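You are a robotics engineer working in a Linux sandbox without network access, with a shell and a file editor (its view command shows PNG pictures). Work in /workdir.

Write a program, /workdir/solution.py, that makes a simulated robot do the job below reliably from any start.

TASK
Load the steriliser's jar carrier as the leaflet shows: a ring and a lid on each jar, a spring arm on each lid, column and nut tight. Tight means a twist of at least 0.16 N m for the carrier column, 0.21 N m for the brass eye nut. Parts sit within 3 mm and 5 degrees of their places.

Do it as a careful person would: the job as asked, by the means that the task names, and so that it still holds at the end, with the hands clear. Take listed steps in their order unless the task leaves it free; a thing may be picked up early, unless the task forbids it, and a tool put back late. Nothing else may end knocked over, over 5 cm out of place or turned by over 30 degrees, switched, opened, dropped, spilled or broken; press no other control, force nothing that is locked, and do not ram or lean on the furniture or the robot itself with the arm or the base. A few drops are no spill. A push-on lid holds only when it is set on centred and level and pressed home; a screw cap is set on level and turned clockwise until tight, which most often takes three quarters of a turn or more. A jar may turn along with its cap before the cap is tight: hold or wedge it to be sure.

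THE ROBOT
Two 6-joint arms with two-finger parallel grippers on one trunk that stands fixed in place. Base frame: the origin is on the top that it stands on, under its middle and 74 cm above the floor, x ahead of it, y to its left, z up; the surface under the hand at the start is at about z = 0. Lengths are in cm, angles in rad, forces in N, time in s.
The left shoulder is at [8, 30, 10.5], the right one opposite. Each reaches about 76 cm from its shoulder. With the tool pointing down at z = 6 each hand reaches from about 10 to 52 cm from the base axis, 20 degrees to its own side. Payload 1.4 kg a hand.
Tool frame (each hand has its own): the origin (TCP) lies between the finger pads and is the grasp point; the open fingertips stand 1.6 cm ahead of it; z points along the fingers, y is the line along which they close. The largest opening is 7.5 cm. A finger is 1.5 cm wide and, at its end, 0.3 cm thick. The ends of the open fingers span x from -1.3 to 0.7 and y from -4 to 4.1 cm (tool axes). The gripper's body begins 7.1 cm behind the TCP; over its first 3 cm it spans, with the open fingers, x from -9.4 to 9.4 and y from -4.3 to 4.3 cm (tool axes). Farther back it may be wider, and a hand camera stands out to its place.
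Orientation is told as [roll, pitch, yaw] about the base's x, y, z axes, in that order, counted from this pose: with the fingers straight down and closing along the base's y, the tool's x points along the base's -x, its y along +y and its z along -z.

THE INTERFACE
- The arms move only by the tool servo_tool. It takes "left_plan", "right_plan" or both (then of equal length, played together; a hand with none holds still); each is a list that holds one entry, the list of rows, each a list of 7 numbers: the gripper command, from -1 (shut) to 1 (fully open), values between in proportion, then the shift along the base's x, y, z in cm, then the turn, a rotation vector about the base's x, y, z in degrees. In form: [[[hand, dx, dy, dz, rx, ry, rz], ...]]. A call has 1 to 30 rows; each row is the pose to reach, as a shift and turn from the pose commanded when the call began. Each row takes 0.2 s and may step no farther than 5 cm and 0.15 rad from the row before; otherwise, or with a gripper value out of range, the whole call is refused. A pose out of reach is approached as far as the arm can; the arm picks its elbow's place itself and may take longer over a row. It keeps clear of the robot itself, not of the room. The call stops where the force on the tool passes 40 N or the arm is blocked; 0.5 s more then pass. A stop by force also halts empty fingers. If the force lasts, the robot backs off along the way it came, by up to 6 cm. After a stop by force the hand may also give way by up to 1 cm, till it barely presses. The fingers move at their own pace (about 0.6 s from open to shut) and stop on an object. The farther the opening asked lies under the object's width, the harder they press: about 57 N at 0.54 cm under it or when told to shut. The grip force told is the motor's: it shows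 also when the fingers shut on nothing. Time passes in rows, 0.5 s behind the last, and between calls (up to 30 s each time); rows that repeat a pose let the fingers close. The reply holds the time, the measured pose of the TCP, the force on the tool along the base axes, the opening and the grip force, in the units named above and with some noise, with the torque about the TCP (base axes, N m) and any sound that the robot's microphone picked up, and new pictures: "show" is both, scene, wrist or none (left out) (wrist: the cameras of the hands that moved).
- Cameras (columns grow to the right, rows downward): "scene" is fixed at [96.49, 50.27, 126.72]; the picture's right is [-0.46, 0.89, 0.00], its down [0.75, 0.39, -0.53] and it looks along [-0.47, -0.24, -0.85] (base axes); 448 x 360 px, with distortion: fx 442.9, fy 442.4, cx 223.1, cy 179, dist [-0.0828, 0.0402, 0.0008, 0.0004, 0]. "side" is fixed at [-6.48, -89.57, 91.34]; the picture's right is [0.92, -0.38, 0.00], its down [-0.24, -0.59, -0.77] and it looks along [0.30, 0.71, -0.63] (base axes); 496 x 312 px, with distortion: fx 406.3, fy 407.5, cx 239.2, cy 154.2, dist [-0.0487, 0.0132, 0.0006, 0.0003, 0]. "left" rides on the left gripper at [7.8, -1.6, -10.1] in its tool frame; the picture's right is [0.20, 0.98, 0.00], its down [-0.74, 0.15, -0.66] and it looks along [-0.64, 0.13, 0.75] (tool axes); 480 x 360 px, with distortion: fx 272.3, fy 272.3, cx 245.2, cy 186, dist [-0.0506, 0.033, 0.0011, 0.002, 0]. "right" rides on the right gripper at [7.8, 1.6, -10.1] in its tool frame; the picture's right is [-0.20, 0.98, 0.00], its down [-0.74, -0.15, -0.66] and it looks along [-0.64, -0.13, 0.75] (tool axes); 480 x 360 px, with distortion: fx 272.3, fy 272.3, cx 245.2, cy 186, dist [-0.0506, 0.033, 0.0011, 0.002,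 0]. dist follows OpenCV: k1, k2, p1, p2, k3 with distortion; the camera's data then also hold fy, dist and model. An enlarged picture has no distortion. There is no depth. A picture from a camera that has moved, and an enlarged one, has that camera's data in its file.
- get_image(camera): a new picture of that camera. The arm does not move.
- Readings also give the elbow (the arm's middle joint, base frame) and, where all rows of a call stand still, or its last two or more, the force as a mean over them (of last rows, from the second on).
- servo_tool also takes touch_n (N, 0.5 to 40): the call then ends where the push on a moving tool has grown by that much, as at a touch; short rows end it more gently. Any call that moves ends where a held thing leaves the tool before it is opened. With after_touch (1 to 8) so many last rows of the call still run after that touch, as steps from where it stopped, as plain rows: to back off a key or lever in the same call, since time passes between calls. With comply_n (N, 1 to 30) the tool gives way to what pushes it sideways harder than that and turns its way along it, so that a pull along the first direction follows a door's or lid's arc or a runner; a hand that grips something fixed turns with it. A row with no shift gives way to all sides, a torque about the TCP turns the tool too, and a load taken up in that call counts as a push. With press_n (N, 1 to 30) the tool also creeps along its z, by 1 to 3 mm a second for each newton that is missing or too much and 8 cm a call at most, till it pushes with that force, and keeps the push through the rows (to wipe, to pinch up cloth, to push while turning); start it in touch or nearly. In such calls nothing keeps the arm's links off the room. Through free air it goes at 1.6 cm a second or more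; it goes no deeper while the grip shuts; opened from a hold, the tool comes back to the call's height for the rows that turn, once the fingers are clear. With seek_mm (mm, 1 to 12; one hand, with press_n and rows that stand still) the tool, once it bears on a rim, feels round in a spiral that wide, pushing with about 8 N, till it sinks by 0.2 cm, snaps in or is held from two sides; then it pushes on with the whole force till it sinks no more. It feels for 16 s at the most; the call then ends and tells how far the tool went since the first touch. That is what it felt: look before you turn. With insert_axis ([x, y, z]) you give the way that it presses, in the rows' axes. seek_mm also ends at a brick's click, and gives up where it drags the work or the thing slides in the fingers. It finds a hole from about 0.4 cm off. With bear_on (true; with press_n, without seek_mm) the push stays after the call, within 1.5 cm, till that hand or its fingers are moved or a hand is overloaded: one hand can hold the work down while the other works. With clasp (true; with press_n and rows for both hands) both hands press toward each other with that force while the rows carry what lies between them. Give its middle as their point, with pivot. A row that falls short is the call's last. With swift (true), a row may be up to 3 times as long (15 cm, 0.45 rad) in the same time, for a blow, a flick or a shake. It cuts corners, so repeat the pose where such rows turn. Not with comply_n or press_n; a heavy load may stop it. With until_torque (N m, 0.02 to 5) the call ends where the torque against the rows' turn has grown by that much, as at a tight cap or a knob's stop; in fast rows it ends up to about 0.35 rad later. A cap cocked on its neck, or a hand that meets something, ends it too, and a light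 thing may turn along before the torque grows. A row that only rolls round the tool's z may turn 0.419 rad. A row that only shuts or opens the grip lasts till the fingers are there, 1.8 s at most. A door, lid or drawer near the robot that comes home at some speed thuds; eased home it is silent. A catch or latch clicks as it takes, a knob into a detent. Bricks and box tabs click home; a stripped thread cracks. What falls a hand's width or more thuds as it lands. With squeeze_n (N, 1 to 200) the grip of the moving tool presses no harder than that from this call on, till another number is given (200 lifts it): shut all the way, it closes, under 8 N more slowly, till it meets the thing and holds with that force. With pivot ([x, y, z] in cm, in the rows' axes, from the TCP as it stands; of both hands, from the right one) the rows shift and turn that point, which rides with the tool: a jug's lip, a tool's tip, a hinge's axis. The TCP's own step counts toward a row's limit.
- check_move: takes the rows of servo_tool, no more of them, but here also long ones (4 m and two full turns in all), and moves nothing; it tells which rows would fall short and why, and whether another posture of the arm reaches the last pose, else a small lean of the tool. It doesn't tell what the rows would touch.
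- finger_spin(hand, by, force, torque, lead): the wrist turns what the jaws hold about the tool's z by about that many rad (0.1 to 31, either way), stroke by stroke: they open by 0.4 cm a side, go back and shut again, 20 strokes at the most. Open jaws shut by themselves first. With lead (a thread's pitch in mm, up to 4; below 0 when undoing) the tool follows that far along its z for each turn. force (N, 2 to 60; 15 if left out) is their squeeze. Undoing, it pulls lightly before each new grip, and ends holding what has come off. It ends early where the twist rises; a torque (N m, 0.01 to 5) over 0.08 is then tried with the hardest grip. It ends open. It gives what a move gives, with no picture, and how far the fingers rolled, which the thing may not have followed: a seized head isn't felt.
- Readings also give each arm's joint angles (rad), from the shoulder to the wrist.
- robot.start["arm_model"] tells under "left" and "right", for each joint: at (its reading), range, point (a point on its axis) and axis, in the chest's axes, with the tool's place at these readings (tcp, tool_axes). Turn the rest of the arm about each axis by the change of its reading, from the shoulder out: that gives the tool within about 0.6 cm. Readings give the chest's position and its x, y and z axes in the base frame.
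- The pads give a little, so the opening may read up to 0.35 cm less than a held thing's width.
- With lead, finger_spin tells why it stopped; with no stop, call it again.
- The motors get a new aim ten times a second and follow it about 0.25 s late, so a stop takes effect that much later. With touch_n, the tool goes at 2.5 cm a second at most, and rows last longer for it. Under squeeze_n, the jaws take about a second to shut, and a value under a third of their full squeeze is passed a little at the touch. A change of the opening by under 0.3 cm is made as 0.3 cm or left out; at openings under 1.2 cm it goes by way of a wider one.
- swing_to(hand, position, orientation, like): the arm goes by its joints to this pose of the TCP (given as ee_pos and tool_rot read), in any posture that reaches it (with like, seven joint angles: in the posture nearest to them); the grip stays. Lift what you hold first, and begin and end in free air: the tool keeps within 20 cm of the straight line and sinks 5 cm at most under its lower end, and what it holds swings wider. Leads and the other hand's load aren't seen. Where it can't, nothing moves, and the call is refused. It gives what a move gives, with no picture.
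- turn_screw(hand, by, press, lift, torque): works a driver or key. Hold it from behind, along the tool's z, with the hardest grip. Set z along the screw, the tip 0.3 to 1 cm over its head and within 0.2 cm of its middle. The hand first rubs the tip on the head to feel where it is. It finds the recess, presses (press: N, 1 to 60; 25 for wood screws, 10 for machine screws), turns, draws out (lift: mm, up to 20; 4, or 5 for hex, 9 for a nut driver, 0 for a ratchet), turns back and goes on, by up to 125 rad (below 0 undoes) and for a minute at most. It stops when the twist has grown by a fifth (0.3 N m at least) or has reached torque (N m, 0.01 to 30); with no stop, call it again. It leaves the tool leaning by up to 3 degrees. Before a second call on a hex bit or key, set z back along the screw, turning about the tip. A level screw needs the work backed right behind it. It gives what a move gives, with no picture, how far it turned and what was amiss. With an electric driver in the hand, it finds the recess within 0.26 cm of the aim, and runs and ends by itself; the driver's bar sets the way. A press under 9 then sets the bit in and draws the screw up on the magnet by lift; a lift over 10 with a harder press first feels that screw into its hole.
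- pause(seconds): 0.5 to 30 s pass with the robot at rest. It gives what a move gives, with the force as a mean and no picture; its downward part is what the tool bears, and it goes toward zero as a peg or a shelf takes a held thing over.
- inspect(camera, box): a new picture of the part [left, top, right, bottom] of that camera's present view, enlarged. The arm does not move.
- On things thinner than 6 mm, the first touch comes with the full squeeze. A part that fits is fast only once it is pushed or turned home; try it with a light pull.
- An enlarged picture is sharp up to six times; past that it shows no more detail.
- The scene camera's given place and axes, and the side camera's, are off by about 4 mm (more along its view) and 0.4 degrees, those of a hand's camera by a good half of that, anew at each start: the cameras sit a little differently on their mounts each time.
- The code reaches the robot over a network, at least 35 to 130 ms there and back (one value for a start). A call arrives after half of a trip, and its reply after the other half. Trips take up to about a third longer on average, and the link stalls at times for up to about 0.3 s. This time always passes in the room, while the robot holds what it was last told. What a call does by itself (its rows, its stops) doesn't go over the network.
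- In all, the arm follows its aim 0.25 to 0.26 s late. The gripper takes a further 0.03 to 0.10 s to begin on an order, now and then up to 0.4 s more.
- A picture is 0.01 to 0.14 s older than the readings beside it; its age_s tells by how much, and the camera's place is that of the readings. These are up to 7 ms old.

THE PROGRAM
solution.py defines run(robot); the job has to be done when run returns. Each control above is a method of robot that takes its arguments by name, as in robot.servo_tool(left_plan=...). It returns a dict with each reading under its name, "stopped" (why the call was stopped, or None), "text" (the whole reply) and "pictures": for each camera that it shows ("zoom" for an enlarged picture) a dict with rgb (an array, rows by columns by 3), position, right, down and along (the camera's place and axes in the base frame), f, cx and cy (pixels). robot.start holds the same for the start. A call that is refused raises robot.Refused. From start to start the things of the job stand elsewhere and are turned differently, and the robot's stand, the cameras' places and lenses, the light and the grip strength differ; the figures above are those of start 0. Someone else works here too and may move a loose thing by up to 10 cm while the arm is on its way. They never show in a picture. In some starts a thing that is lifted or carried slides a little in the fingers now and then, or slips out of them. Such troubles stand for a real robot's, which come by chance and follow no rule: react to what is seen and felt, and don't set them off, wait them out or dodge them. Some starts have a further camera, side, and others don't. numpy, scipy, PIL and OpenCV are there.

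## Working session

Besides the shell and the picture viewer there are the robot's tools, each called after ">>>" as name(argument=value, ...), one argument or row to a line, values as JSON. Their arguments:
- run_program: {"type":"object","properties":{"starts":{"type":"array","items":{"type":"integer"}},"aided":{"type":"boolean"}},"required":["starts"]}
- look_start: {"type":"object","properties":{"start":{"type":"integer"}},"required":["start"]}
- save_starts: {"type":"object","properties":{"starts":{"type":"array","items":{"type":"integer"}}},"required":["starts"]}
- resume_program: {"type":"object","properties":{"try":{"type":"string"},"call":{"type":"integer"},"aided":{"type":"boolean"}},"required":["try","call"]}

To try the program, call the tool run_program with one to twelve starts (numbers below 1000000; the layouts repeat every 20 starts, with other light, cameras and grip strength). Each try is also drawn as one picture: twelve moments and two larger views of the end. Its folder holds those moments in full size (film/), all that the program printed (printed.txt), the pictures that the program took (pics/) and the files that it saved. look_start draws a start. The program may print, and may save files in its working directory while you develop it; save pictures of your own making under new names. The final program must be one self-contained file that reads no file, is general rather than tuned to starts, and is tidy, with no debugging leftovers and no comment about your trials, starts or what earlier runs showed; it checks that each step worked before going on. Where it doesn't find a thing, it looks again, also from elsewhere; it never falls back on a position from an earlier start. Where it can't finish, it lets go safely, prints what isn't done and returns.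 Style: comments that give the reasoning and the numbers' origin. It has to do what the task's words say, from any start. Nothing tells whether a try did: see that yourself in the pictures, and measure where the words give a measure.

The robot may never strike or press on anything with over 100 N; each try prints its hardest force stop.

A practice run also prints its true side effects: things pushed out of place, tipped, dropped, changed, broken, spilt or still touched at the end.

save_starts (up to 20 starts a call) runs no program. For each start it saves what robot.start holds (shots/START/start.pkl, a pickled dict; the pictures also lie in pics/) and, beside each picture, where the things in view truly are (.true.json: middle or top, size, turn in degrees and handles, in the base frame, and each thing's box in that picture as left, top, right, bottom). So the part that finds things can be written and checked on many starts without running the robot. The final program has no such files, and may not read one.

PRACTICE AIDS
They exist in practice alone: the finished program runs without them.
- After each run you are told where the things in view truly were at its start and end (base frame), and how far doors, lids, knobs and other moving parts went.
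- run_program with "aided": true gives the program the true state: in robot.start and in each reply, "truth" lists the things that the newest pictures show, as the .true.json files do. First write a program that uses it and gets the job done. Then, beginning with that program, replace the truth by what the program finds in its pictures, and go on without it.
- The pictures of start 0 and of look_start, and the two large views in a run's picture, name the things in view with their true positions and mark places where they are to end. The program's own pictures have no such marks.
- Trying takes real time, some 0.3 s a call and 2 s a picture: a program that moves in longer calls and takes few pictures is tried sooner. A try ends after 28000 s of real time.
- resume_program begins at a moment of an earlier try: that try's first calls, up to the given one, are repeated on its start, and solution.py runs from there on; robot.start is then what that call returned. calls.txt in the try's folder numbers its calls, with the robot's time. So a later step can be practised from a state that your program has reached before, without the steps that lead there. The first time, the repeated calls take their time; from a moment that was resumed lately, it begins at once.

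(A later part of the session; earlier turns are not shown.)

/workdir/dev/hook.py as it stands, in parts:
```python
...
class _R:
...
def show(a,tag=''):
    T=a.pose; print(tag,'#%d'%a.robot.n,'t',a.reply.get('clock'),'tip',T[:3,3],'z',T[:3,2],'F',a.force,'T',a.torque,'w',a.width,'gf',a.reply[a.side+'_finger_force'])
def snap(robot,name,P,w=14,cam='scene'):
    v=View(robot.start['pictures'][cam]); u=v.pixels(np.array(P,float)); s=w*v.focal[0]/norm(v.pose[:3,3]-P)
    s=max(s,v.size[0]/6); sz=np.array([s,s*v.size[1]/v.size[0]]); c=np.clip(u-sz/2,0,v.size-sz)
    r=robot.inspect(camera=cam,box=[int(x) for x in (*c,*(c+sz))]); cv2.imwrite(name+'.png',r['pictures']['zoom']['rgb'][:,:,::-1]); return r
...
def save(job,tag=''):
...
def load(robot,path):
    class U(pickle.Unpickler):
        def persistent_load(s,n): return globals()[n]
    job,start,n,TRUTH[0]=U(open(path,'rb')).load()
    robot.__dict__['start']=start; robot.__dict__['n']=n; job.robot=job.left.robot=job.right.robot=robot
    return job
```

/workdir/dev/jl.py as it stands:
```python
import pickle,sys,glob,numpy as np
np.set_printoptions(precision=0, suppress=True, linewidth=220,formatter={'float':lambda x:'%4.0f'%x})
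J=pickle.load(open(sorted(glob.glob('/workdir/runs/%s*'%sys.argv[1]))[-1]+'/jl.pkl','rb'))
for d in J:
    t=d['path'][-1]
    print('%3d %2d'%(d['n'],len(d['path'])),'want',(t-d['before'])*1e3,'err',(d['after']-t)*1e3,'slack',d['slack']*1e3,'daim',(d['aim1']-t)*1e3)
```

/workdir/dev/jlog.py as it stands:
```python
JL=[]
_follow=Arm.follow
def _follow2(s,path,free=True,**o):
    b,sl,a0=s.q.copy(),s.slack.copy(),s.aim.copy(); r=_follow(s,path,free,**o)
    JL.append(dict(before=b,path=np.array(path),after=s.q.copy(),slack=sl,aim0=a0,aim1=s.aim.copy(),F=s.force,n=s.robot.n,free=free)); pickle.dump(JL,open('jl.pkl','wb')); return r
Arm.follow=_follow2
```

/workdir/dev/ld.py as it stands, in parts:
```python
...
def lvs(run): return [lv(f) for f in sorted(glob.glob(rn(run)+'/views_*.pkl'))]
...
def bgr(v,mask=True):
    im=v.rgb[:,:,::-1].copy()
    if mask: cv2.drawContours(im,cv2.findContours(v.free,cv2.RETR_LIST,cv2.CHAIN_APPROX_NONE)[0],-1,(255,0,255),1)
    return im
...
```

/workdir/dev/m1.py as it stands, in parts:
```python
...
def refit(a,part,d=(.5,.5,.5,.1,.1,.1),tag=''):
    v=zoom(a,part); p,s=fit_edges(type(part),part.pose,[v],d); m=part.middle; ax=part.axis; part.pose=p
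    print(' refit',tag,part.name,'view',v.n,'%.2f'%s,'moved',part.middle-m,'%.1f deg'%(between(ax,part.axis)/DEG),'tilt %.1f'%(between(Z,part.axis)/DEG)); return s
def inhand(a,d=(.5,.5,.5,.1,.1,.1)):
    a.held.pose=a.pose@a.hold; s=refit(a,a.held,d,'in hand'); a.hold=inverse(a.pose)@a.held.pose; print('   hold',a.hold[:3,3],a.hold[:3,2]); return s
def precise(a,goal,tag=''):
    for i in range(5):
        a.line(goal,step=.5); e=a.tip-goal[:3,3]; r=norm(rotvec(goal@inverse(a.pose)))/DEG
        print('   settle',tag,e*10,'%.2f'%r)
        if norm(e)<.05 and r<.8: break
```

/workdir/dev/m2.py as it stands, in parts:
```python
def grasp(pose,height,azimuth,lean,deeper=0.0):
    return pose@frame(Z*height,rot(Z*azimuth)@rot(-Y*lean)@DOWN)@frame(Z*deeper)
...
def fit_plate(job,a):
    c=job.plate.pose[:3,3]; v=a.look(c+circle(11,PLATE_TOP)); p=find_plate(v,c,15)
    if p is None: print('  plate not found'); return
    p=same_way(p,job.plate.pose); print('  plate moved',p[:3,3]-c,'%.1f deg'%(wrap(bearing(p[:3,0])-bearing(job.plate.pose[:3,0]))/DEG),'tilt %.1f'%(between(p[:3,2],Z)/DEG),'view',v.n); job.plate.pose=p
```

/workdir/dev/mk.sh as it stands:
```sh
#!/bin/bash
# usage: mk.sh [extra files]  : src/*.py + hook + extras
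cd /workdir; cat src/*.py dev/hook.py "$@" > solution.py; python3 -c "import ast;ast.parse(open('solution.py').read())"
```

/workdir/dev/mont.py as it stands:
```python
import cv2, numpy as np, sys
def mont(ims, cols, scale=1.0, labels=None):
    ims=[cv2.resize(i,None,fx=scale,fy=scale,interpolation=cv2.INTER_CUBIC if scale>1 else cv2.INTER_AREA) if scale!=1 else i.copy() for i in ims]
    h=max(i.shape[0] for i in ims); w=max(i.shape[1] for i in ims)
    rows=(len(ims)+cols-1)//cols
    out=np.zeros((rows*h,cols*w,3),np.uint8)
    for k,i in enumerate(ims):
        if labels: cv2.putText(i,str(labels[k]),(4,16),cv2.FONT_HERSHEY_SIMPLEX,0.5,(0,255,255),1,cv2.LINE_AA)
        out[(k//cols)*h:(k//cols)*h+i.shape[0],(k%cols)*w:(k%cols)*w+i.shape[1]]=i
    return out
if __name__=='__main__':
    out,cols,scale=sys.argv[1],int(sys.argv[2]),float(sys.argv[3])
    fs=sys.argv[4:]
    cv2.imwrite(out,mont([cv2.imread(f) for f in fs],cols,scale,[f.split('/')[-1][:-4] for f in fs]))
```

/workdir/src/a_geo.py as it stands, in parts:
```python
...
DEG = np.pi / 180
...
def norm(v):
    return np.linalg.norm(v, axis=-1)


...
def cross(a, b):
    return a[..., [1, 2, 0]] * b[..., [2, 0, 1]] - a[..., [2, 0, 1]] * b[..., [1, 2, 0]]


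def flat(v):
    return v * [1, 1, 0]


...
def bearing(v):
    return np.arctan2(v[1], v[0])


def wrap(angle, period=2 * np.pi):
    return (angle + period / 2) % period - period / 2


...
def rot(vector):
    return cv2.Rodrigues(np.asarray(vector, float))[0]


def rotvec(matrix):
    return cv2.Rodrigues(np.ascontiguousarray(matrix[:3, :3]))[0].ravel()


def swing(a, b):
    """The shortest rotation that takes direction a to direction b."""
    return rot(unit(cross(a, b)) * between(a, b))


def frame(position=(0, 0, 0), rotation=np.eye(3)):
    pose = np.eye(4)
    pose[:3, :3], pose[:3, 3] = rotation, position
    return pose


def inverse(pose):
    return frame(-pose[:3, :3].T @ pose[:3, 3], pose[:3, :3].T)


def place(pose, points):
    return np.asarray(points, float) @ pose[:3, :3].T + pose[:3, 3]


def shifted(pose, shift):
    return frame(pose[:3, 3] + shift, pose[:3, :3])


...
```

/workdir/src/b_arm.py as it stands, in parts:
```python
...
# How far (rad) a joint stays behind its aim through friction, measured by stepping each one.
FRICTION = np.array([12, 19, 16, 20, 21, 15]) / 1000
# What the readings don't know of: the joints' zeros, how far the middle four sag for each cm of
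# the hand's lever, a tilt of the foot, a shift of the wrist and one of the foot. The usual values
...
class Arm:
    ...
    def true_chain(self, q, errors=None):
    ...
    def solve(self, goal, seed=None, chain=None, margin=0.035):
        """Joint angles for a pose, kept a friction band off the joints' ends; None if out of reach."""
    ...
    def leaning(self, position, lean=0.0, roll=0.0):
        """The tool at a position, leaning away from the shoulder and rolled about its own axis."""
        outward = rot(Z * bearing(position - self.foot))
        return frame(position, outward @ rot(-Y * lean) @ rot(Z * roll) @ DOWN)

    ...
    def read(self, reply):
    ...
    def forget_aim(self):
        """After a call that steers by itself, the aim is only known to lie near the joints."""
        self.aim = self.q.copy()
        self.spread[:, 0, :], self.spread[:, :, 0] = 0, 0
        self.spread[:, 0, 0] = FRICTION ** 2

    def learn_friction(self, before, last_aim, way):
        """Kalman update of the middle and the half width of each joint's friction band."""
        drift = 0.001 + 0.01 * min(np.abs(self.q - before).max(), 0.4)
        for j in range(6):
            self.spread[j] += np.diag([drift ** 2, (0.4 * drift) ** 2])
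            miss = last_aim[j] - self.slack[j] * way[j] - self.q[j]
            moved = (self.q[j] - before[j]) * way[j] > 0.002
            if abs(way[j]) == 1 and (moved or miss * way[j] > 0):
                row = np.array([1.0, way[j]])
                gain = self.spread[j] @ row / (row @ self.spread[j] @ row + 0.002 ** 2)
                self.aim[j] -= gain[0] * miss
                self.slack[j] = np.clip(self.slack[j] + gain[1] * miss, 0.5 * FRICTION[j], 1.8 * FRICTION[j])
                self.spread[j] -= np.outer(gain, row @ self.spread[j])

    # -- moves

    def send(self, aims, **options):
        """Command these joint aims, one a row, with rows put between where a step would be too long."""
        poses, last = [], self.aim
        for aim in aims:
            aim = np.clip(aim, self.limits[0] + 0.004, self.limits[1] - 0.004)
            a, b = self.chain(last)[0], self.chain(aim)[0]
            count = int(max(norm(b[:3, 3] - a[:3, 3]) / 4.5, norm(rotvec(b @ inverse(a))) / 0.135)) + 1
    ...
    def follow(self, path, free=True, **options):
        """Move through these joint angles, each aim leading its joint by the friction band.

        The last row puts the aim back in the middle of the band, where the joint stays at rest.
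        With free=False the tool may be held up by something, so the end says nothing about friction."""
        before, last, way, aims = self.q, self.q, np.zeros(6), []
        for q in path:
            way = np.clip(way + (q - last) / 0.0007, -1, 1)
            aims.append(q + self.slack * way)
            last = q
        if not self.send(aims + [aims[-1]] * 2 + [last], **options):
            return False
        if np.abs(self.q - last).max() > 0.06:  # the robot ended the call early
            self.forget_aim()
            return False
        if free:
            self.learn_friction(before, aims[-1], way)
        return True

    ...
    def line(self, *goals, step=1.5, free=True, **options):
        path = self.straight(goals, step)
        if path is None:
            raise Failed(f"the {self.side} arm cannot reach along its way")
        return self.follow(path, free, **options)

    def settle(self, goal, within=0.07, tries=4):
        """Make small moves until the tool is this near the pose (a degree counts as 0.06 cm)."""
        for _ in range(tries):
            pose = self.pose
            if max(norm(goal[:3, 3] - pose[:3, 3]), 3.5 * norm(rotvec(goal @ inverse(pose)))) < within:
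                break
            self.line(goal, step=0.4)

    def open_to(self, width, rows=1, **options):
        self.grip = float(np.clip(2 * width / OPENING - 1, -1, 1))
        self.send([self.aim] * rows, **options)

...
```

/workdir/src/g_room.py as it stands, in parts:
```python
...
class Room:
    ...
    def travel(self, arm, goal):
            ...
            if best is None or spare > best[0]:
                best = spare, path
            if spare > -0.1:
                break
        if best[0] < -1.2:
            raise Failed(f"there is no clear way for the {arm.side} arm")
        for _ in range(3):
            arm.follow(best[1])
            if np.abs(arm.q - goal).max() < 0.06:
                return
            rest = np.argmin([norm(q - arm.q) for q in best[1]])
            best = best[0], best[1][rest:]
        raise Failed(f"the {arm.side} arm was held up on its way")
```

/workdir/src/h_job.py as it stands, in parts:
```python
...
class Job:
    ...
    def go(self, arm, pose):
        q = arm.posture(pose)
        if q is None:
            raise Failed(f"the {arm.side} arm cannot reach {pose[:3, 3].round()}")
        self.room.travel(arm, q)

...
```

```bash
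cd /workdir; python3 - <<'E'
s=open('src/b_arm.py').read()
a=s.index('    def learn_friction'); b=s.index('    # -- moves')
s=s[:a]+'''    def learn_friction(self, before, last_aim, way):
        """Kalman update of the middle and the half width of each joint's friction band."""
        drift = 0.001 + 0.01 * min(np.abs(self.q - before).max(), 0.4)
        for j in range(6):
            miss = last_aim[j] - self.slack[j] * way[j] - self.q[j]
            # A miss beyond the friction's own scatter comes from a load, which shifts the whole band.
            self.spread[j] += np.diag([drift ** 2 + max(miss ** 2 - (2 * SCATTER) ** 2, 0), (0.4 * drift) ** 2])
            moved = (self.q[j] - before[j]) * way[j] > 0.002
            if abs(way[j]) == 1 and (moved or miss * way[j] > 0):
                row = np.array([1.0, way[j]])
                gain = self.spread[j] @ row / (row @ self.spread[j] @ row + SCATTER ** 2)
                self.aim[j] -= gain[0] * miss
                self.slack[j] = np.clip(self.slack[j] + gain[1] * miss, 0.5 * FRICTION[j], 1.6 * FRICTION[j])
                self.spread[j] -= np.outer(gain, row @ self.spread[j])
        self.aim = np.clip(self.aim, self.q - self.slack, self.q + self.slack)

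'''+s[b:]
s=s.replace("FRICTION = np.array([12, 19, 16, 20, 21, 15]) / 1000\n","FRICTION = np.array([11, 16, 17, 20, 21, 15]) / 1000\nSCATTER = 0.0025  # by this much it changes from one move to the next\n")
s=s.replace("np.abs(self.q - last).max() > 0.06:","np.abs(self.q - last).max() > 0.12:")
a=s.index('    def settle'); b=s.index('    def open_to')
s=s[:a]+'''    def settle(self, goal, point=np.zeros(3), within=0.06, twist=1.0, tries=6):
        """Bring a point that rides with the tool to where this pose has it; gives the miss that is left.

        Each joint that moves adds its scatter, so only those move that help. Height counts half,
        a radian of tilt as 4 cm and one about the vertical as `twist` cm."""
        weights = np.array([1, 1, 0.5, 4, 4, twist])
        for tries_left in range(tries, -1, -1):
            pose, points, axes = self.true_chain(self.q)
            miss = weights * np.r_[place(goal, point) - place(pose, point), rotvec(goal @ inverse(pose))]
            if norm(miss) < within or not tries_left:
                return norm(miss)
            jacobian = weights[:, None] * np.r_[cross(axes, place(pose, point) - points).T, axes.T]
            choices = []
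            for used in itertools.product((0, 1), repeat=6):
                part = jacobian * used
                change = np.linalg.solve(part.T @ part + 0.3 * np.eye(6), part.T @ miss)
                inside = np.all(np.abs(self.q + change - self.limits.mean(0)) < np.ptp(self.limits, axis=0) / 2 - 0.01)
                choices.append((np.sum((part @ change - miss) ** 2) + np.sum((SCATTER * part) ** 2) + (not inside), change))
            change = min(choices[1:], key=lambda choice: choice[0])[1]
            steps = int(np.abs(change).max() / 0.03) + 1
            self.follow([self.q + change * (i + 1) / steps for i in range(steps)])

'''+s[b:]
open('src/b_arm.py','w').write(s)
s=open('src/g_room.py').read()
s=s.replace("if np.abs(arm.q - goal).max() < 0.06:","if np.abs(arm.q - goal).max() < 0.12:")
open('src/g_room.py','w').write(s)
s=open('dev/m1.py').read()
s=s[:s.index('def precise')]+'''def precise(a,goal,tag='',point=np.zeros(3),**k):
    n=a.robot.n; a.line(goal,step=.7); r=a.settle(goal,point,**k)
    print('   settle',tag,a.robot.n-n,'calls',(place(a.pose,point)-place(goal,point))*10,'%.2f deg'%(norm(rotvec(goal@inverse(a.pose)))/DEG))
def words(r): return ' '.join(l for l in r['text'].split('\\n') if not re.match('(left_|right_|clock|chest|truth)',l))[:600]
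'''
open('dev/m1.py','w').write(s)
E
cat > dev/e10.py <<'E'
def run(robot):
    robot=_R(robot); job=load(robot,'/workdir/runs/015_start5/state_0076.pkl'); L=job.left; room=job.room
    col=[p for p in room.parts if isinstance(p,Column)][0]
    c=job.plate.pose[:3,3]; out=bearing(c-L.foot)
    # flats are the column's +-x: closing axis along x => azimuth 90+60k
    az=min(np.arange(6)*60+90,key=lambda a:abs(wrap(bearing(col.pose[:3,0])+a*DEG-out)))*DEG
    H=5.6
    p=grasp(col.pose,H,az,0); job.go(L,shifted(p,6.5*Z)); refit(L,col,tag='pre'); fit_plate(job,L)
    col.pose=frame(col.pose[:3,3],swing(col.axis,Z)@col.pose[:3,:3]); col.pose[2,3]=.8
    p=grasp(col.pose,H,az,0); precise(L,shifted(p,3*Z)); precise(L,p); refit(L,col,tag='at')
    L.open_to(0,2,squeeze_n=30); show(L,'closed'); L.held=col; L.hold=inverse(L.pose)@col.pose; print('hold',L.hold[:3,3],L.hold[:3,2])
    L.line(shifted(L.pose,3*Z)); inhand(L)
    def target():
        g=L.leaning(c)@L.hold; return frame(job.plate.pose[:3,3]*[1,1,0]+.8*Z,swing(g[:3,2],Z)@g[:3,:3])@inverse(L.hold)
    precise(L,shifted(target(),2.2*Z),point=L.hold[:3,3]); inhand(L); fit_plate(job,L); g=target()
    precise(L,shifted(g,1.5*Z),point=L.hold[:3,3]); show(L,'near'); snap(robot,'near',c+3*Z,9); save(job)
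    for h in (1.1,.8,.5,.2,-.1):
        L.line(shifted(g,h*Z),step=.2,free=False); print(h,'foot',place(L.pose,L.hold[:3,3])-c,L.force)
    snap(robot,'down',c+3*Z,9); inhand(L); fit_plate(job,L); save(job)
    r=robot.finger_spin(hand='left',by=12,force=15,torque=0.25,lead=1.25); L.read(r); print(words(r)); show(L,'spun'); snap(robot,'spun',c+3*Z,9)
    L.forget_aim(); L.held=None; fit_plate(job,L); refit(L,col)
E
dev/mk.sh dev/m1.py dev/m2.py dev/jlog.py dev/e10.py
```

```text
(no output)
```

>>> resume_program(
  try="015_start5",
  call=76,
)

```text
start 5: the program ran to its end; ended at 275 s after 43 calls; force stops 0; side effects: none; picture: runs/016_start5/film.png
truly, at the start (base frame, cm): round carrier base middle [27.5, 29.6, 1.0], turned -89.0 degrees; small cherry jar middle [1.1, 64.2, 3.5], turned -106.0 degrees; rubber jar ring middle [21.7, 12.7, 1.8], turned -91.0 degrees; glass jar lid middle [28.7, 1.3, 1.5], turned -180.0 degrees; small cherry jar middle [12.6, 62.6, 3.5], turned 12.0 degrees; rubber jar ring middle [21.5, 3.2, 1.8], turned -91.0 degrees; glass jar lid middle [34.2, -10.4, 1.5], turned 144.0 degrees; small cherry jar middle [30.8, 70.5, 4.3], turned -90.0 degrees; rubber jar ring middle [21.4, -6.3, 1.8], turned -91.0 degrees; glass jar lid middle [39.7, 12.4, 1.5], turned -91.0 degrees; small cherry jar middle [39.8, 70.5, 4.3], turned -90.0 degrees; rubber jar ring middle [30.7, 12.5, 1.8], turned -91.0 degrees; glass jar lid middle [45.3, -3.9, 1.2], turned 73.0 degrees; four-armed lid spring middle [33.6, 46.5, 1.5], turned 75.0 degrees; carrier column middle [12.8, 49.5, 1.4], turned 91.0 degrees; brass eye nut middle [38.2, -3.6, 2.2], turned 24.0 degrees
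truly, at the end (base frame, cm): round carrier base middle [27.6, 29.4, 1.0], turned -90.0 degrees; small cherry jar middle [1.1, 64.2, 3.5], turned -106.0 degrees; rubber jar ring middle [21.7, 12.7, 1.8], turned -91.0 degrees; glass jar lid middle [28.7, 1.3, 1.5], turned -180.0 degrees; small cherry jar middle [12.6, 62.6, 3.5], turned 12.0 degrees; rubber jar ring middle [21.5, 3.2, 1.8], turned -91.0 degrees; glass jar lid middle [34.2, -10.4, 1.5], turned 144.0 degrees; small cherry jar middle [30.8, 70.5, 4.3], turned -90.0 degrees; rubber jar ring middle [21.4, -6.3, 1.8], turned -91.0 degrees; glass jar lid middle [39.7, 12.4, 1.5], turned -91.0 degrees; small cherry jar middle [39.8, 70.5, 4.3], turned -90.0 degrees; rubber jar ring middle [30.7, 12.5, 1.8], turned -91.0 degrees; glass jar lid middle [45.3, -3.9, 1.2], turned 73.0 degrees; four-armed lid spring middle [33.6, 46.5, 1.5], turned 75.0 degrees; carrier column middle [27.6, 29.4, 6.4], turned -116.0 degrees; brass eye nut middle [38.2, -3.6, 2.2], turned 24.0 degrees
 refit pre column view 1 0.48 moved [ 0.1   0.01 -0.04] 0.8 deg tilt 0.3
  plate moved [ 0.05  0.05 -0.03] -0.2 deg tilt 0.2 view 2
   settle  7 calls [-0.05  0.03 -0.21] 0.44 deg
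   settle  3 calls [-0.26  0.05 -0.3 ] 0.47 deg
 refit at column view 3 0.57 moved [-0.07 -0.06 -0.04] 0.1 deg tilt 0.1
closed #92 t 181.5 tip [28.98 36.17  6.4 ] z [ 0. -0. -1.] F [-1.4  0.8  0.4] T [-0.02  0.03  0.01] w 2.81 gf 26.0
hold [ 0.05 -0.05  5.64] [-0. -0. -1.]
 refit in hand column view 4 0.58 moved [-0.01  0.1   0.07] 0.9 deg tilt 1.1
   hold [0.01 0.02 5.57] [ 0.01  0.   -1.  ]
   settle  7 calls [ 0.53 -0.   -0.61] 1.32 deg
 refit in hand column view 5 0.58 moved [ 0.   -0.04 -0.  ] 0.1 deg tilt 0.3
   hold [ 0.02 -0.01  5.57] [ 0.01  0.   -1.  ]
  plate moved [0.02 0.04 0.03] 0.3 deg tilt 0.1 view 6
   settle  3 calls [-0.08 -0.2   0.  ] 2.38 deg
near #106 t 200.2 tip [28.95 29.14  7.87] z [-0.    0.01 -1.  ] F [-0.2  0.9 -2.9] T [-0.02 -0.01  0.  ] w 2.81 gf 26.8
saved 107 
1.1 foot [ 0.27 -0.14  2.09] [ 0.6  0.2 -2.3]
0.8 foot [0.4  0.1  2.03] [-0.4 -0.6  1.3]
0.5 foot [0.43 0.09 2.01] [ 2.8 -1.1  3.2]
0.2 foot [0.46 0.07 2.01] [2.8 0.  5.7]
-0.1 foot [0.46 0.08 2.  ] [3.4 0.6 8.2]
 refit in hand column view 7 0.60 moved [ 0.02 -0.01 -0.04] 0.2 deg tilt 0.8
   hold [ 0.01 -0.01  5.61] [ 0.01  0.   -1.  ]
  plate moved [ 0.08 -0.08 -0.04] -0.1 deg tilt 0.2 view 8
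saved 115 
fingers rolled: 4.643 strokes: 4
spun #116 t 274.2 tip [28.89 28.79  5.66] z [-0.01  0.   -1.  ] F [ 0.2 -0.6  1.8] T [-0.04 -0.01  0.04] w 7.49 gf 0.1
  plate moved [ 0.02 -0.24  0.01] -1.3 deg tilt 0.1 view 9
 refit  column view 10 0.40 moved [-0.02 -0.06 -0.09] 1.4 deg tilt 0.7
```

```bash
cd /workdir; python3 - <<'E'
exec(open('dev/ld.py').read())
vs=lvs('016')
ims=[bgr(vs[i]) for i in (2,4,5,6,8,9)]+[cv2.imread('runs/016_start5/%s.png'%n) for n in ('near','down','spun')]
cv2.imwrite('v/t.png',mont(ims,3))
E
python3 dev/jl.py 016 | tail -16; tail -8 runs/016_start5/calls.txt; tail -5 runs/016_start5/printed.txt
```

```text
 93  3 want [  -0  -22  -98  120    0   -0] err [   1    2   -0   -5    0    2] slack [  15   19   18   20   23   18] daim [   0    1   -0   -3    0    0]
 95 11 want [ 222    6   28  -15    2  449] err [   9    5    0   -5    4    3] slack [  15   20   18   21   23   18] daim [   7    3    0   -3    0    2]
 96  1 want [   0   -5    0    5    0  -28] err [  -1    5    0    3    0   -0] slack [  13   19   18   20   23   17] daim [   0    2    0    1    0   -0]
 97  1 want [   0   -5    0   -3    0    3] err [   0   -2   -0   -2    2    2] slack [  13   20   18   19   23   17] daim [   0   -1    0   -1    0    1]
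 98  1 want [   0    4    0    0    0    4] err [  -0    2    0   -0   -0   -2] slack [  13   20   18   19   23   17] daim [   0    1    0    0    0   -1]
 99  1 want [   0   -3    0    0    0    0] err [  -0   -0    1   -2    0   -0] slack [  13   19   18   19   23   17] daim [   0   -0    0    0    0    0]
100  1 want [   0    0    0    0    0    4] err [  -1    0    0   -0   -0   -0] slack [  13   19   18   19   23   17] daim [   0    0    0    0    0   -0]
101  1 want [   0    0    0    0    0    2] err [  -0   -0   -0    0    0   -2] slack [  13   19   18   19   23   17] daim [   0    0    0    0    0   -1]
104  1 want [ -11    3   23  -26   -5   12] err [  -6   -3   10   -5    2    4] slack [  13   19   18   19   23   17] daim [  -3   -1    9   -3    2    1]
105  2 want [   0   -8    0   -3    0   34] err [  -0    1   -1    4    0   -5] slack [  11   20   18   18   24   17] daim [   0    0    0    1    0   -3]
106  1 want [   0    0    0   -3    0    8] err [   3   -0   -0    0    1   -3] slack [  11   20   18   19   24   17] daim [   0    0    0    0    0   -1]
108  5 want [   3   13    4   -9   -3  -38] err [   3   -6   -4   -1   -7    5] slack [  11   20   18   19   24   17] daim [   0    0    0    0    0    0]
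109  3 want [  -3    8   13  -11    7   -5] err [  -2   -7  -13    6   -1    0] slack [  11   20   18   19   24   17] daim [   0    0    0    0    0    0]
110  4 want [   2    9   22  -18    1   -0] err [   0   -8  -23   18    1    1] slack [  11   20   18   19   24   17] daim [   0    0    0    0    0    0]
111  6 want [  -0   11   32  -30   -1   -1] err [   1  -12  -31   28    1    1] slack [  11   20   18   19   24   17] daim [   0    0    0    0    0    0]
112  7 want [  -1   15   40  -40   -1   -1] err [  -2  -15  -40   39   -2   -1] slack [  11   20   18   19   24   17] daim [   0    0    0    0    0    0]
112 211.4 s servo_tool
113 211.5 s inspect
114 211.7 s inspect
115 211.8 s inspect
116 274.2 s finger_spin
117 274.5 s inspect
118 274.6 s inspect
119 274.7 s inspect
saved 115 
fingers rolled: 4.643 strokes: 4
spun #116 t 274.2 tip [28.89 28.79  5.66] z [-0.01  0.   -1.  ] F [ 0.2 -0.6  1.8] T [-0.04 -0.01  0.04] w 7.49 gf 0.1
  plate moved [ 0.02 -0.24  0.01] -1.3 deg tilt 0.1 view 9
 refit  column view 10 0.40 moved [-0.02 -0.06 -0.09] 1.4 deg tilt 0.7
```

View /workdir/v/t.png

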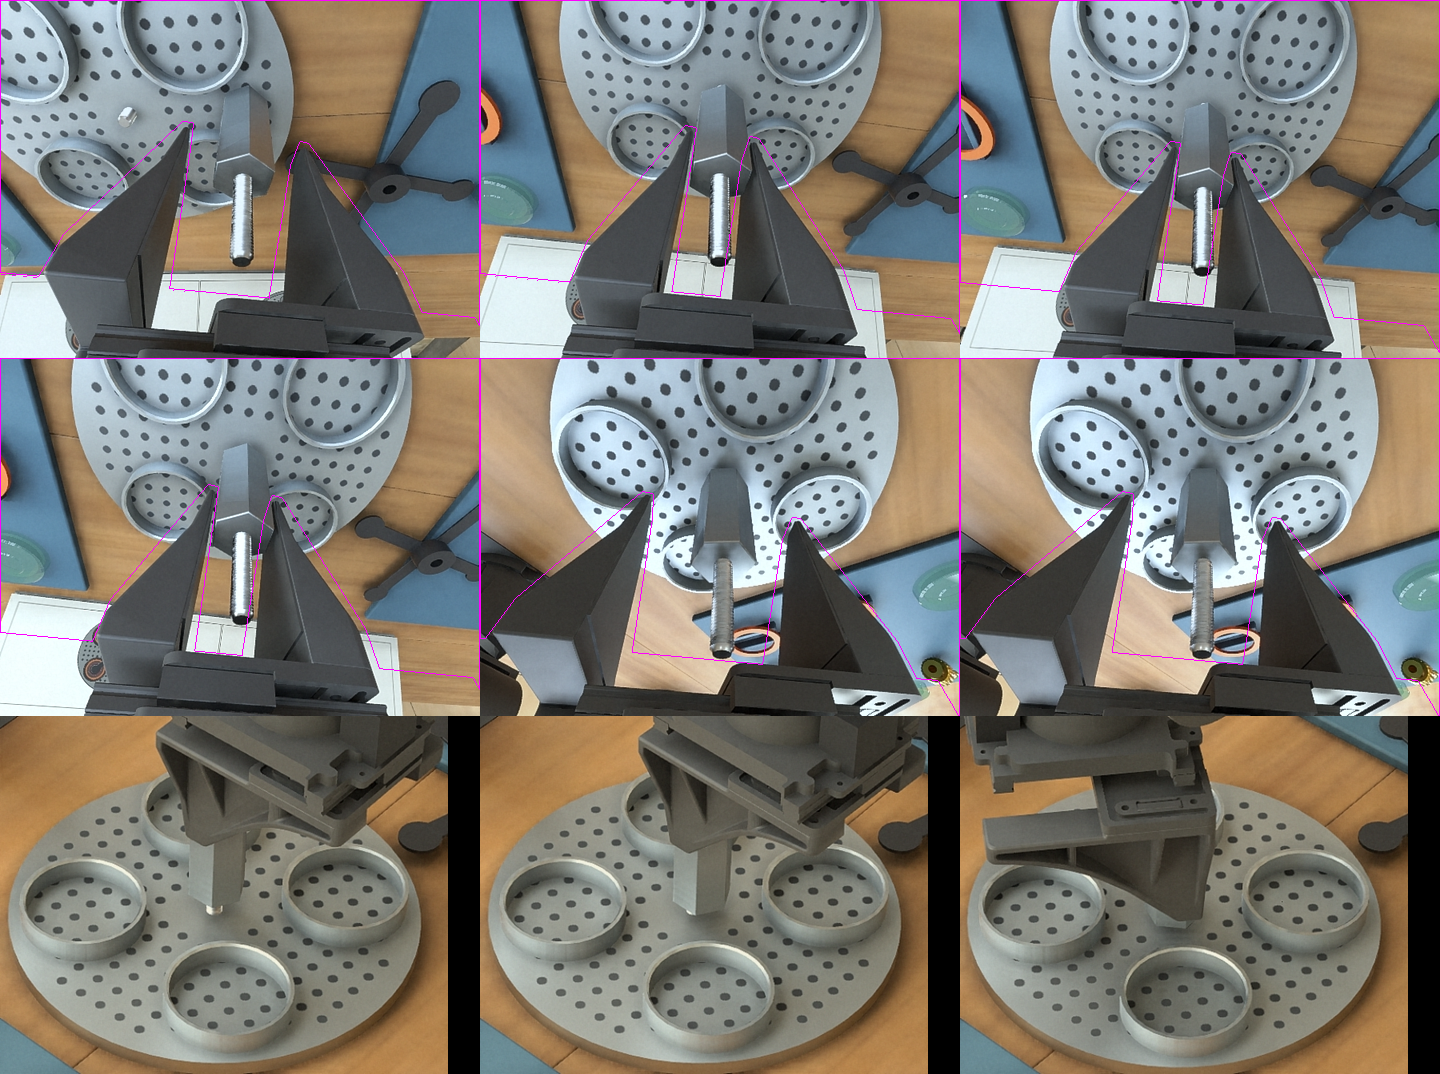

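```bash
cd /workdir; cat > dev/e11.py <<'E'
def run(robot):
    robot=_R(robot); st=robot.start; job=load(robot,'/workdir/runs/016_start5/state_0115.pkl'); L=job.left; room=job.room
    L.read(st); col=L.held; L.held=None
    for i in range(4):
        r=robot.finger_spin(hand='left',by=12,force=15,torque=0.25,lead=1.25); L.read(r); print(words(r),{k:v for k,v in r.items() if not re.match('left|right|text|pict|truth|chest',k)}); show(L,'spun')
        L.forget_aim(); fit_plate(job,L); col.pose=frame(job.plate.pose[:3,3]+Z,rot(Z*(bearing(col.pose[:3,0]))));  print([(t['name'],t['centre'],t['yaw']) for t in TRUTH[0] if 'carr' in t['name']])
E
dev/mk.sh dev/m1.py dev/m2.py dev/jlog.py dev/e11.py
```

```text
(no output)
```

>>> resume_program(
  try="016_start5",
  call=116,
  aided=true,
)

```text
start 5: the program ran to its end; ended at 348 s after 8 calls; force stops 0; side effects: none; picture: runs/017_start5/film.png
truly, at the start (base frame, cm): round carrier base middle [27.5, 29.6, 1.0], turned -89.0 degrees; small cherry jar middle [1.1, 64.2, 3.5], turned -106.0 degrees; rubber jar ring middle [21.7, 12.7, 1.8], turned -91.0 degrees; glass jar lid middle [28.7, 1.3, 1.5], turned -180.0 degrees; small cherry jar middle [12.6, 62.6, 3.5], turned 12.0 degrees; rubber jar ring middle [21.5, 3.2, 1.8], turned -91.0 degrees; glass jar lid middle [34.2, -10.4, 1.5], turned 144.0 degrees; small cherry jar middle [30.8, 70.5, 4.3], turned -90.0 degrees; rubber jar ring middle [21.4, -6.3, 1.8], turned -91.0 degrees; glass jar lid middle [39.7, 12.4, 1.5], turned -91.0 degrees; small cherry jar middle [39.8, 70.5, 4.3], turned -90.0 degrees; rubber jar ring middle [30.7, 12.5, 1.8], turned -91.0 degrees; glass jar lid middle [45.3, -3.9, 1.2], turned 73.0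 degrees; four-armed lid spring middle [33.6, 46.5, 1.5], turned 75.0 degrees; carrier column middle [12.8, 49.5, 1.4], turned 91.0 degrees; brass eye nut middle [38.2, -3.6, 2.2], turned 24.0 degrees
truly, at the end (base frame, cm): round carrier base middle [28.1, 29.4, 1.0], turned -91.0 degrees; small cherry jar middle [1.1, 64.2, 3.5], turned -106.0 degrees; rubber jar ring middle [21.7, 12.7, 1.8], turned -91.0 degrees; glass jar lid middle [28.7, 1.3, 1.5], turned -180.0 degrees; small cherry jar middle [12.6, 62.6, 3.5], turned 12.0 degrees; rubber jar ring middle [21.5, 3.2, 1.8], turned -91.0 degrees; glass jar lid middle [34.2, -10.4, 1.5], turned 144.0 degrees; small cherry jar middle [30.8, 70.5, 4.3], turned -90.0 degrees; rubber jar ring middle [21.4, -6.3, 1.8], turned -91.0 degrees; glass jar lid middle [39.7, 12.4, 1.5], turned -91.0 degrees; small cherry jar middle [39.8, 70.5, 4.3], turned -90.0 degrees; rubber jar ring middle [30.7, 12.5, 1.8], turned -91.0 degrees; glass jar lid middle [45.3, -3.9, 1.2], turned 73.0 degrees; four-armed lid spring middle [33.6, 46.5, 1.5], turned 75.0 degrees; carrier column middle [28.1, 29.4, 6.4], turned -124.0 degrees; brass eye nut middle [38.2, -3.6, 2.2], turned 24.0 degrees
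   [call 116 finger_spin stopped: the arm has no room for the strokes]
fingers rolled: 0.052 strokes: 3 stopped: the arm has no room for the strokes {'stopped': 'the arm has no room for the strokes', 'clock': 303.8, 'fingers rolled': 0.052, 'strokes': 3}
spun #116 t 303.8 tip [28.72 28.38  5.32] z [-0.04  0.02 -1.  ] F [2.3 0.3 0.8] T [-0.2  -0.14  0.09] w 2.73 gf 14.1
  plate moved [ 0.09 -0.34 -0.  ] -1.3 deg tilt 0.1 view 1
[('round carrier base', [27.7, 29.3, 1.0], -90.0), ('carrier column', [27.7, 29.3, 6.4], -118.0)]
   [call 118 finger_spin stopped: the arm has no room for the strokes]
fingers rolled: 0.052 strokes: 3 stopped: the arm has no room for the strokes {'stopped': 'the arm has no room for the strokes', 'clock': 329.1, 'fingers rolled': 0.052, 'strokes': 3}
spun #118 t 329.1 tip [28.54 27.94  5.27] z [-0.06  0.03 -1.  ] F [ 4.3 -1.1  0.6] T [-0.04 -0.08  0.07] w 2.68 gf 10.9
  plate moved [ 0.14 -0.11 -0.01] 0.0 deg tilt 0.1 view 2
[('round carrier base', [27.8, 29.2, 1.0], -90.0), ('carrier column', [27.8, 29.2, 6.4], -119.0)]
   [call 120 finger_spin stopped: the grip shut on nothing]
fingers rolled: 0.0 strokes: 0 stopped: the grip shut on nothing {'stopped': 'the grip shut on nothing', 'clock': 345.7, 'fingers rolled': 0.0, 'strokes': 0}
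spun #120 t 345.7 tip [28.01 27.17  5.17] z [-0.08  0.   -1.  ] F [ 0.9 -0.7  0.7] T [0.   0.03 0.  ] w 0.0 gf 7.1
  plate moved [0.34 0.2  0.01] -0.4 deg tilt 0.1 view 3
[('round carrier base', [28.1, 29.4, 1.0], -91.0), ('carrier column', [28.1, 29.4, 6.4], -124.0)]
   [call 122 finger_spin stopped: the jaws are shut, and hold nothing]
fingers rolled: 0.0 strokes: 0 stopped: the jaws are shut, and hold nothing {'stopped': 'the jaws are shut, and hold nothing', 'clock': 348.1, 'fingers rolled': 0.0, 'strokes': 0}
spun #122 t 348.1 tip [27.99 27.17  5.16] z [-0.08  0.   -1.  ] F [0.2 0.  1.9] T [ 0.    0.03 -0.02] w 0.0 gf 8.2
  plate moved [-0.   -0.01  0.  ] -0.0 deg tilt 0.1 view 4
[('round carrier base', [28.1, 29.4, 1.0], -91.0), ('carrier column', [28.1, 29.4, 6.4], -124.0)]
```

```bash
cd /workdir; sed -i 's/F=s.force,/F=s.force,T=s.torque,/' dev/jlog.py
cat > dev/e12.py <<'E'
def tr(robot):
    robot.get_image(camera='scene'); return [(t['centre'],t['yaw']) for t in TRUTH[0] if 'carr' in t['name']]
def run(robot):
    robot=_R(robot); st=robot.start; job=load(robot,'/workdir/runs/016_start5/state_0115.pkl'); L=job.left; room=job.room
    L.read(st); col=L.held; L.held=None; L.forget_aim(); L.grip=1.0
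    L.open_to(5,1,squeeze_n=15)
    def tool(roll,z): return L.leaning(flat(job.plate.pose[:3,3])+Z*z,0,roll*DEG)
    fit_plate(job,L); r0=wrap(bearing(-L.pose[:3,0])-bearing(L.tip-L.foot))/DEG; print('roll',r0,L.q)
    for k in range(7):
        L.line(*[tool(r,6.4) for r in np.linspace(r0,85,12)],step=2.6); fit_plate(job,L); precise(L,tool(85,6.4),within=.08); L.open_to(0,3)
        rs=np.linspace(85,-85,4)
        for a,b in zip(rs,rs[1:]):
            L.line(*[tool(r,6.4-.1) for r in np.linspace(a,b,9)[1:]],step=2.6,free=False)
            print(k,'%4.0f'%b,'off',(L.tip-tool(b,6.4)[:3,3])*10,'lag %.1f'%(rotvec(tool(b,6.4)@inverse(L.pose))[2]/DEG),'F',L.force,'T',L.torque,tr(robot))
        r0=-85; L.open_to(5,2)
    save(job)
E
dev/mk.sh dev/m1.py dev/m2.py dev/jlog.py dev/e12.py
```

```text
(no output)
```

>>> resume_program(
  try="016_start5",
  call=116,
  aided=true,
)

```text
start 5: the program crashed; ended at 277 s after 2 calls; force stops 0; side effects: none; picture: runs/018_start5/film.png
truly, at the start (base frame, cm): round carrier base middle [27.5, 29.6, 1.0], turned -89.0 degrees; small cherry jar middle [1.1, 64.2, 3.5], turned -106.0 degrees; rubber jar ring middle [21.7, 12.7, 1.8], turned -91.0 degrees; glass jar lid middle [28.7, 1.3, 1.5], turned -180.0 degrees; small cherry jar middle [12.6, 62.6, 3.5], turned 12.0 degrees; rubber jar ring middle [21.5, 3.2, 1.8], turned -91.0 degrees; glass jar lid middle [34.2, -10.4, 1.5], turned 144.0 degrees; small cherry jar middle [30.8, 70.5, 4.3], turned -90.0 degrees; rubber jar ring middle [21.4, -6.3, 1.8], turned -91.0 degrees; glass jar lid middle [39.7, 12.4, 1.5], turned -91.0 degrees; small cherry jar middle [39.8, 70.5, 4.3], turned -90.0 degrees; rubber jar ring middle [30.7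, 12.5, 1.8], turned -91.0 degrees; glass jar lid middle [45.3, -3.9, 1.2], turned 73.0 degrees; four-armed lid spring middle [33.6, 46.5, 1.5], turned 75.0 degrees; carrier column middle [12.8, 49.5, 1.4], turned 91.0 degrees; brass eye nut middle [38.2, -3.6, 2.2], turned 24.0 degrees
truly, at the end (base frame, cm): round carrier base middle [27.6, 29.4, 1.0], turned -90.0 degrees; small cherry jar middle [1.1, 64.2, 3.5], turned -106.0 degrees; rubber jar ring middle [21.7, 12.7, 1.8], turned -91.0 degrees; glass jar lid middle [28.7, 1.3, 1.5], turned -180.0 degrees; small cherry jar middle [12.6, 62.6, 3.5], turned 12.0 degrees; rubber jar ring middle [21.5, 3.2, 1.8], turned -91.0 degrees; glass jar lid middle [34.2, -10.4, 1.5], turned 144.0 degrees; small cherry jar middle [30.8, 70.5, 4.3], turned -90.0 degrees; rubber jar ring middle [21.4, -6.3, 1.8], turned -91.0 degrees; glass jar lid middle [39.7, 12.4, 1.5], turned -91.0 degrees; small cherry jar middle [39.8, 70.5, 4.3], turned -90.0 degrees; rubber jar ring middle [30.7, 12.5, 1.8], turned -91.0 degrees; glass jar lid middle [45.3, -3.9, 1.2], turned 73.0 degrees; four-armed lid spring middle [33.6, 46.5, 1.5], turned 75.0 degrees; carrier column middle [27.6, 29.4, 6.4], turned -116.0 degrees; brass eye nut middle [38.2, -3.6, 2.2], turned 24.0 degrees
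  plate moved [ 0.02 -0.24  0.02] -1.3 deg tilt 0.1 view 1
roll -128.44543747592573 [ 0.22 -0.22  2.3   1.13  1.62 -2.05]
Traceback (most recent call last):
  File "solution.py", line 1055, in run
    L.line(*[tool(r,6.4) for r in np.linspace(r0,85,12)],step=2.6); fit_plate(job,L); precise(L,tool(85,6.4),within=.08); L.open_to(0,3)
    ~~~~~~^^^^^^^^^^^^^^^^^^^^^^^^^^^^^^^^^^^^^^^^^^^^^^^^^^^^^^^^
  File "solution.py", line 346, in line
    raise Failed(f"the {self.side} arm cannot reach along its way")
<run_path>.Failed: the left arm cannot reach along its way
```

```bash
cd /workdir; sed -i 's/np.linspace(r0,85,12)/np.linspace(r0,85,12)[1:]/; s/    for k in range(7):/    L.follow([L.q+[0,0,0,0,0,.05]])\n    for k in range(7):/' dev/e12.py; dev/mk.sh dev/m1.py dev/m2.py dev/jlog.py dev/e12.py
```

```text
(no output)
```

>>> resume_program(
  try="016_start5",
  call=116,
  aided=true,
)

```text
start 5: the program ran to its end; ended at 455 s after 95 calls; force stops 0; side effects: none; picture: runs/019_start5/film.png
truly, at the start (base frame, cm): round carrier base middle [27.5, 29.6, 1.0], turned -89.0 degrees; small cherry jar middle [1.1, 64.2, 3.5], turned -106.0 degrees; rubber jar ring middle [21.7, 12.7, 1.8], turned -91.0 degrees; glass jar lid middle [28.7, 1.3, 1.5], turned -180.0 degrees; small cherry jar middle [12.6, 62.6, 3.5], turned 12.0 degrees; rubber jar ring middle [21.5, 3.2, 1.8], turned -91.0 degrees; glass jar lid middle [34.2, -10.4, 1.5], turned 144.0 degrees; small cherry jar middle [30.8, 70.5, 4.3], turned -90.0 degrees; rubber jar ring middle [21.4, -6.3, 1.8], turned -91.0 degrees; glass jar lid middle [39.7, 12.4, 1.5], turned -91.0 degrees; small cherry jar middle [39.8, 70.5, 4.3], turned -90.0 degrees; rubber jar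 ring middle [30.7, 12.5, 1.8], turned -91.0 degrees; glass jar lid middle [45.3, -3.9, 1.2], turned 73.0 degrees; four-armed lid spring middle [33.6, 46.5, 1.5], turned 75.0 degrees; carrier column middle [12.8, 49.5, 1.4], turned 91.0 degrees; brass eye nut middle [38.2, -3.6, 2.2], turned 24.0 degrees
truly, at the end (base frame, cm): round carrier base middle [27.6, 30.3, 1.0], turned 169.0 degrees; small cherry jar middle [1.1, 64.2, 3.5], turned -106.0 degrees; rubber jar ring middle [21.7, 12.7, 1.8], turned -91.0 degrees; glass jar lid middle [28.7, 1.3, 1.5], turned -180.0 degrees; small cherry jar middle [12.6, 62.6, 3.5], turned 12.0 degrees; rubber jar ring middle [21.5, 3.2, 1.8], turned -91.0 degrees; glass jar lid middle [34.2, -10.4, 1.5], turned 144.0 degrees; small cherry jar middle [30.8, 70.5, 4.3], turned -90.0 degrees; rubber jar ring middle [21.4, -6.3, 1.8], turned -91.0 degrees; glass jar lid middle [39.7, 12.4, 1.5], turned -91.0 degrees; small cherry jar middle [39.8, 70.5, 4.3], turned -90.0 degrees; rubber jar ring middle [30.7, 12.5, 1.8], turned -91.0 degrees; glass jar lid middle [45.3, -3.9, 1.2], turned 73.0 degrees; four-armed lid spring middle [33.7, 46.5, 1.5], turned 76.0 degrees; carrier column middle [27.6, 30.3, 6.1], turned -41.0 degrees; brass eye nut middle [38.2, -3.6, 2.2], turned 24.0 degrees
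1  0.61 -0.02] 1.91 deg
2   28 off [ 0.62  0.42 -0.15] lag -0.8 F [ 0.5 -0.3 -0.1] T [0.09 0.05 0.06] [([27.7, 29.4, 1.0], -90.0), ([27.7, 29.4, 6.3], -145.0)]
2  -28 off [ 0.72 -0.18 -0.58] lag -1.0 F [ 1.  -2.1  0.1] T [ 0.13 -0.17  0.03] [([27.7, 29.4, 1.0], -90.0), ([27.7, 29.4, 6.3], 151.0)]
2  -85 off [-0.34 -0.35 -1.13] lag -0.7 F [-0.6 -1.1 -0.2] T [ 0.05 -0.29  0.08] [([27.7, 29.4, 1.0], -90.0), ([27.7, 29.4, 6.2], 94.0)]
  plate moved [ 0.04 -0.    0.  ] 0.1 deg tilt 0.1 view 5
   settle  1 calls [-0.35  0.53  0.09] 0.32 deg
3   28 off [ 0.27  0.21 -0.33] lag -0.9 F [-0.1 -1.8 -0.7] T [0.05 0.03 0.03] [([27.7, 29.4, 1.0], -90.0), ([27.7, 29.4, 6.2], 37.0)]
3  -28 off [ 0.27  0.29 -0.52] lag -1.2 F [ 0.1 -0.9  0.9] T [ 0.15 -0.16  0.06] [([27.7, 29.4, 1.0], -90.0), ([27.7, 29.4, 6.2], -20.0)]
3  -85 off [-0.29  0.52 -1.01] lag -1.0 F [-0.3 -1.9  0.7] T [ 0.08 -0.31  0.01] [([27.7, 29.4, 1.0], -90.0), ([27.7, 29.4, 6.2], -86.0)]
  plate moved [-0.01  0.06  0.  ] 0.1 deg tilt 0.1 view 6
   settle  2 calls [0.12 0.28 0.26] 1.27 deg
4   28 off [0.17 0.08 0.01] lag -0.9 F [-0.5 -1.3  0.9] T [0.12 0.04 0.07] [([27.7, 29.4, 1.0], -90.0), ([27.7, 29.4, 6.2], -144.0)]
4  -28 off [ 0.18  0.04 -0.2 ] lag -0.9 F [-1.6 -1.7  0.5] T [ 0.14 -0.14  0.08] [([27.7, 29.4, 1.0], -90.0), ([27.7, 29.4, 6.1], 158.0)]
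4  -85 off [-0.35  0.49 -0.69] lag -0.7 F [-1.1 -0.5  0.7] T [-0.02 -0.27  0.02] [([27.7, 29.4, 1.0], -90.0), ([27.7, 29.4, 6.1], 94.0)]
  plate moved [ 0.01 -0.08 -0.  ] -0.2 deg tilt 0.1 view 7
   settle  1 calls [0.45 0.08 0.  ] 0.23 deg
5   28 off [ 1.37 -0.49 -0.37] lag -2.3 F [ 0.2 -1.2  0.9] T [0.08 0.01 0.25] [([27.8, 29.4, 1.0], -97.0), ([27.8, 29.4, 6.1], 53.0)]
5  -28 off [ 2.3  -0.09 -1.12] lag -2.8 F [ 1.4 -0.4  0.4] T [ 0.04 -0.03  0.36] [([27.9, 29.6, 1.0], -110.0), ([27.9, 29.6, 6.1], 40.0)]
5  -85 off [-1.95  4.09 -1.85] lag -2.3 F [-1.6  0.  -0.1] T [ 0.09 -0.19  0.26] [([27.5, 30.1, 1.0], -149.0), ([27.5, 30.1, 6.1], 1.0)]
  plate moved [-0.16  0.68 -0.02] 31.3 deg tilt 0.1 view 8
   settle  2 calls [ 0.21 -0.59  0.79] 0.98 deg
6   28 off [2.19 1.13 0.18] lag -1.8 F [ 0.1  0.8 -1.3] T [0.09 0.08 0.25] [([27.7, 30.2, 1.0], -167.0), ([27.7, 30.2, 6.1], -17.0)]
6  -28 off [ 1.36 -0.16 -0.59] lag -1.9 F [-0.1 -0.8 -0.6] T [ 0.12 -0.06  0.24] [([27.7, 30.1, 1.0], -177.0), ([27.7, 30.1, 6.1], -26.0)]
6  -85 off [ 0.46  2.03 -1.28] lag -0.7 F [0.2 0.  0.1] T [ 0.08 -0.15  0.03] [([27.6, 30.3, 1.0], 169.0), ([27.6, 30.3, 6.1], -41.0)]
saved 210
```

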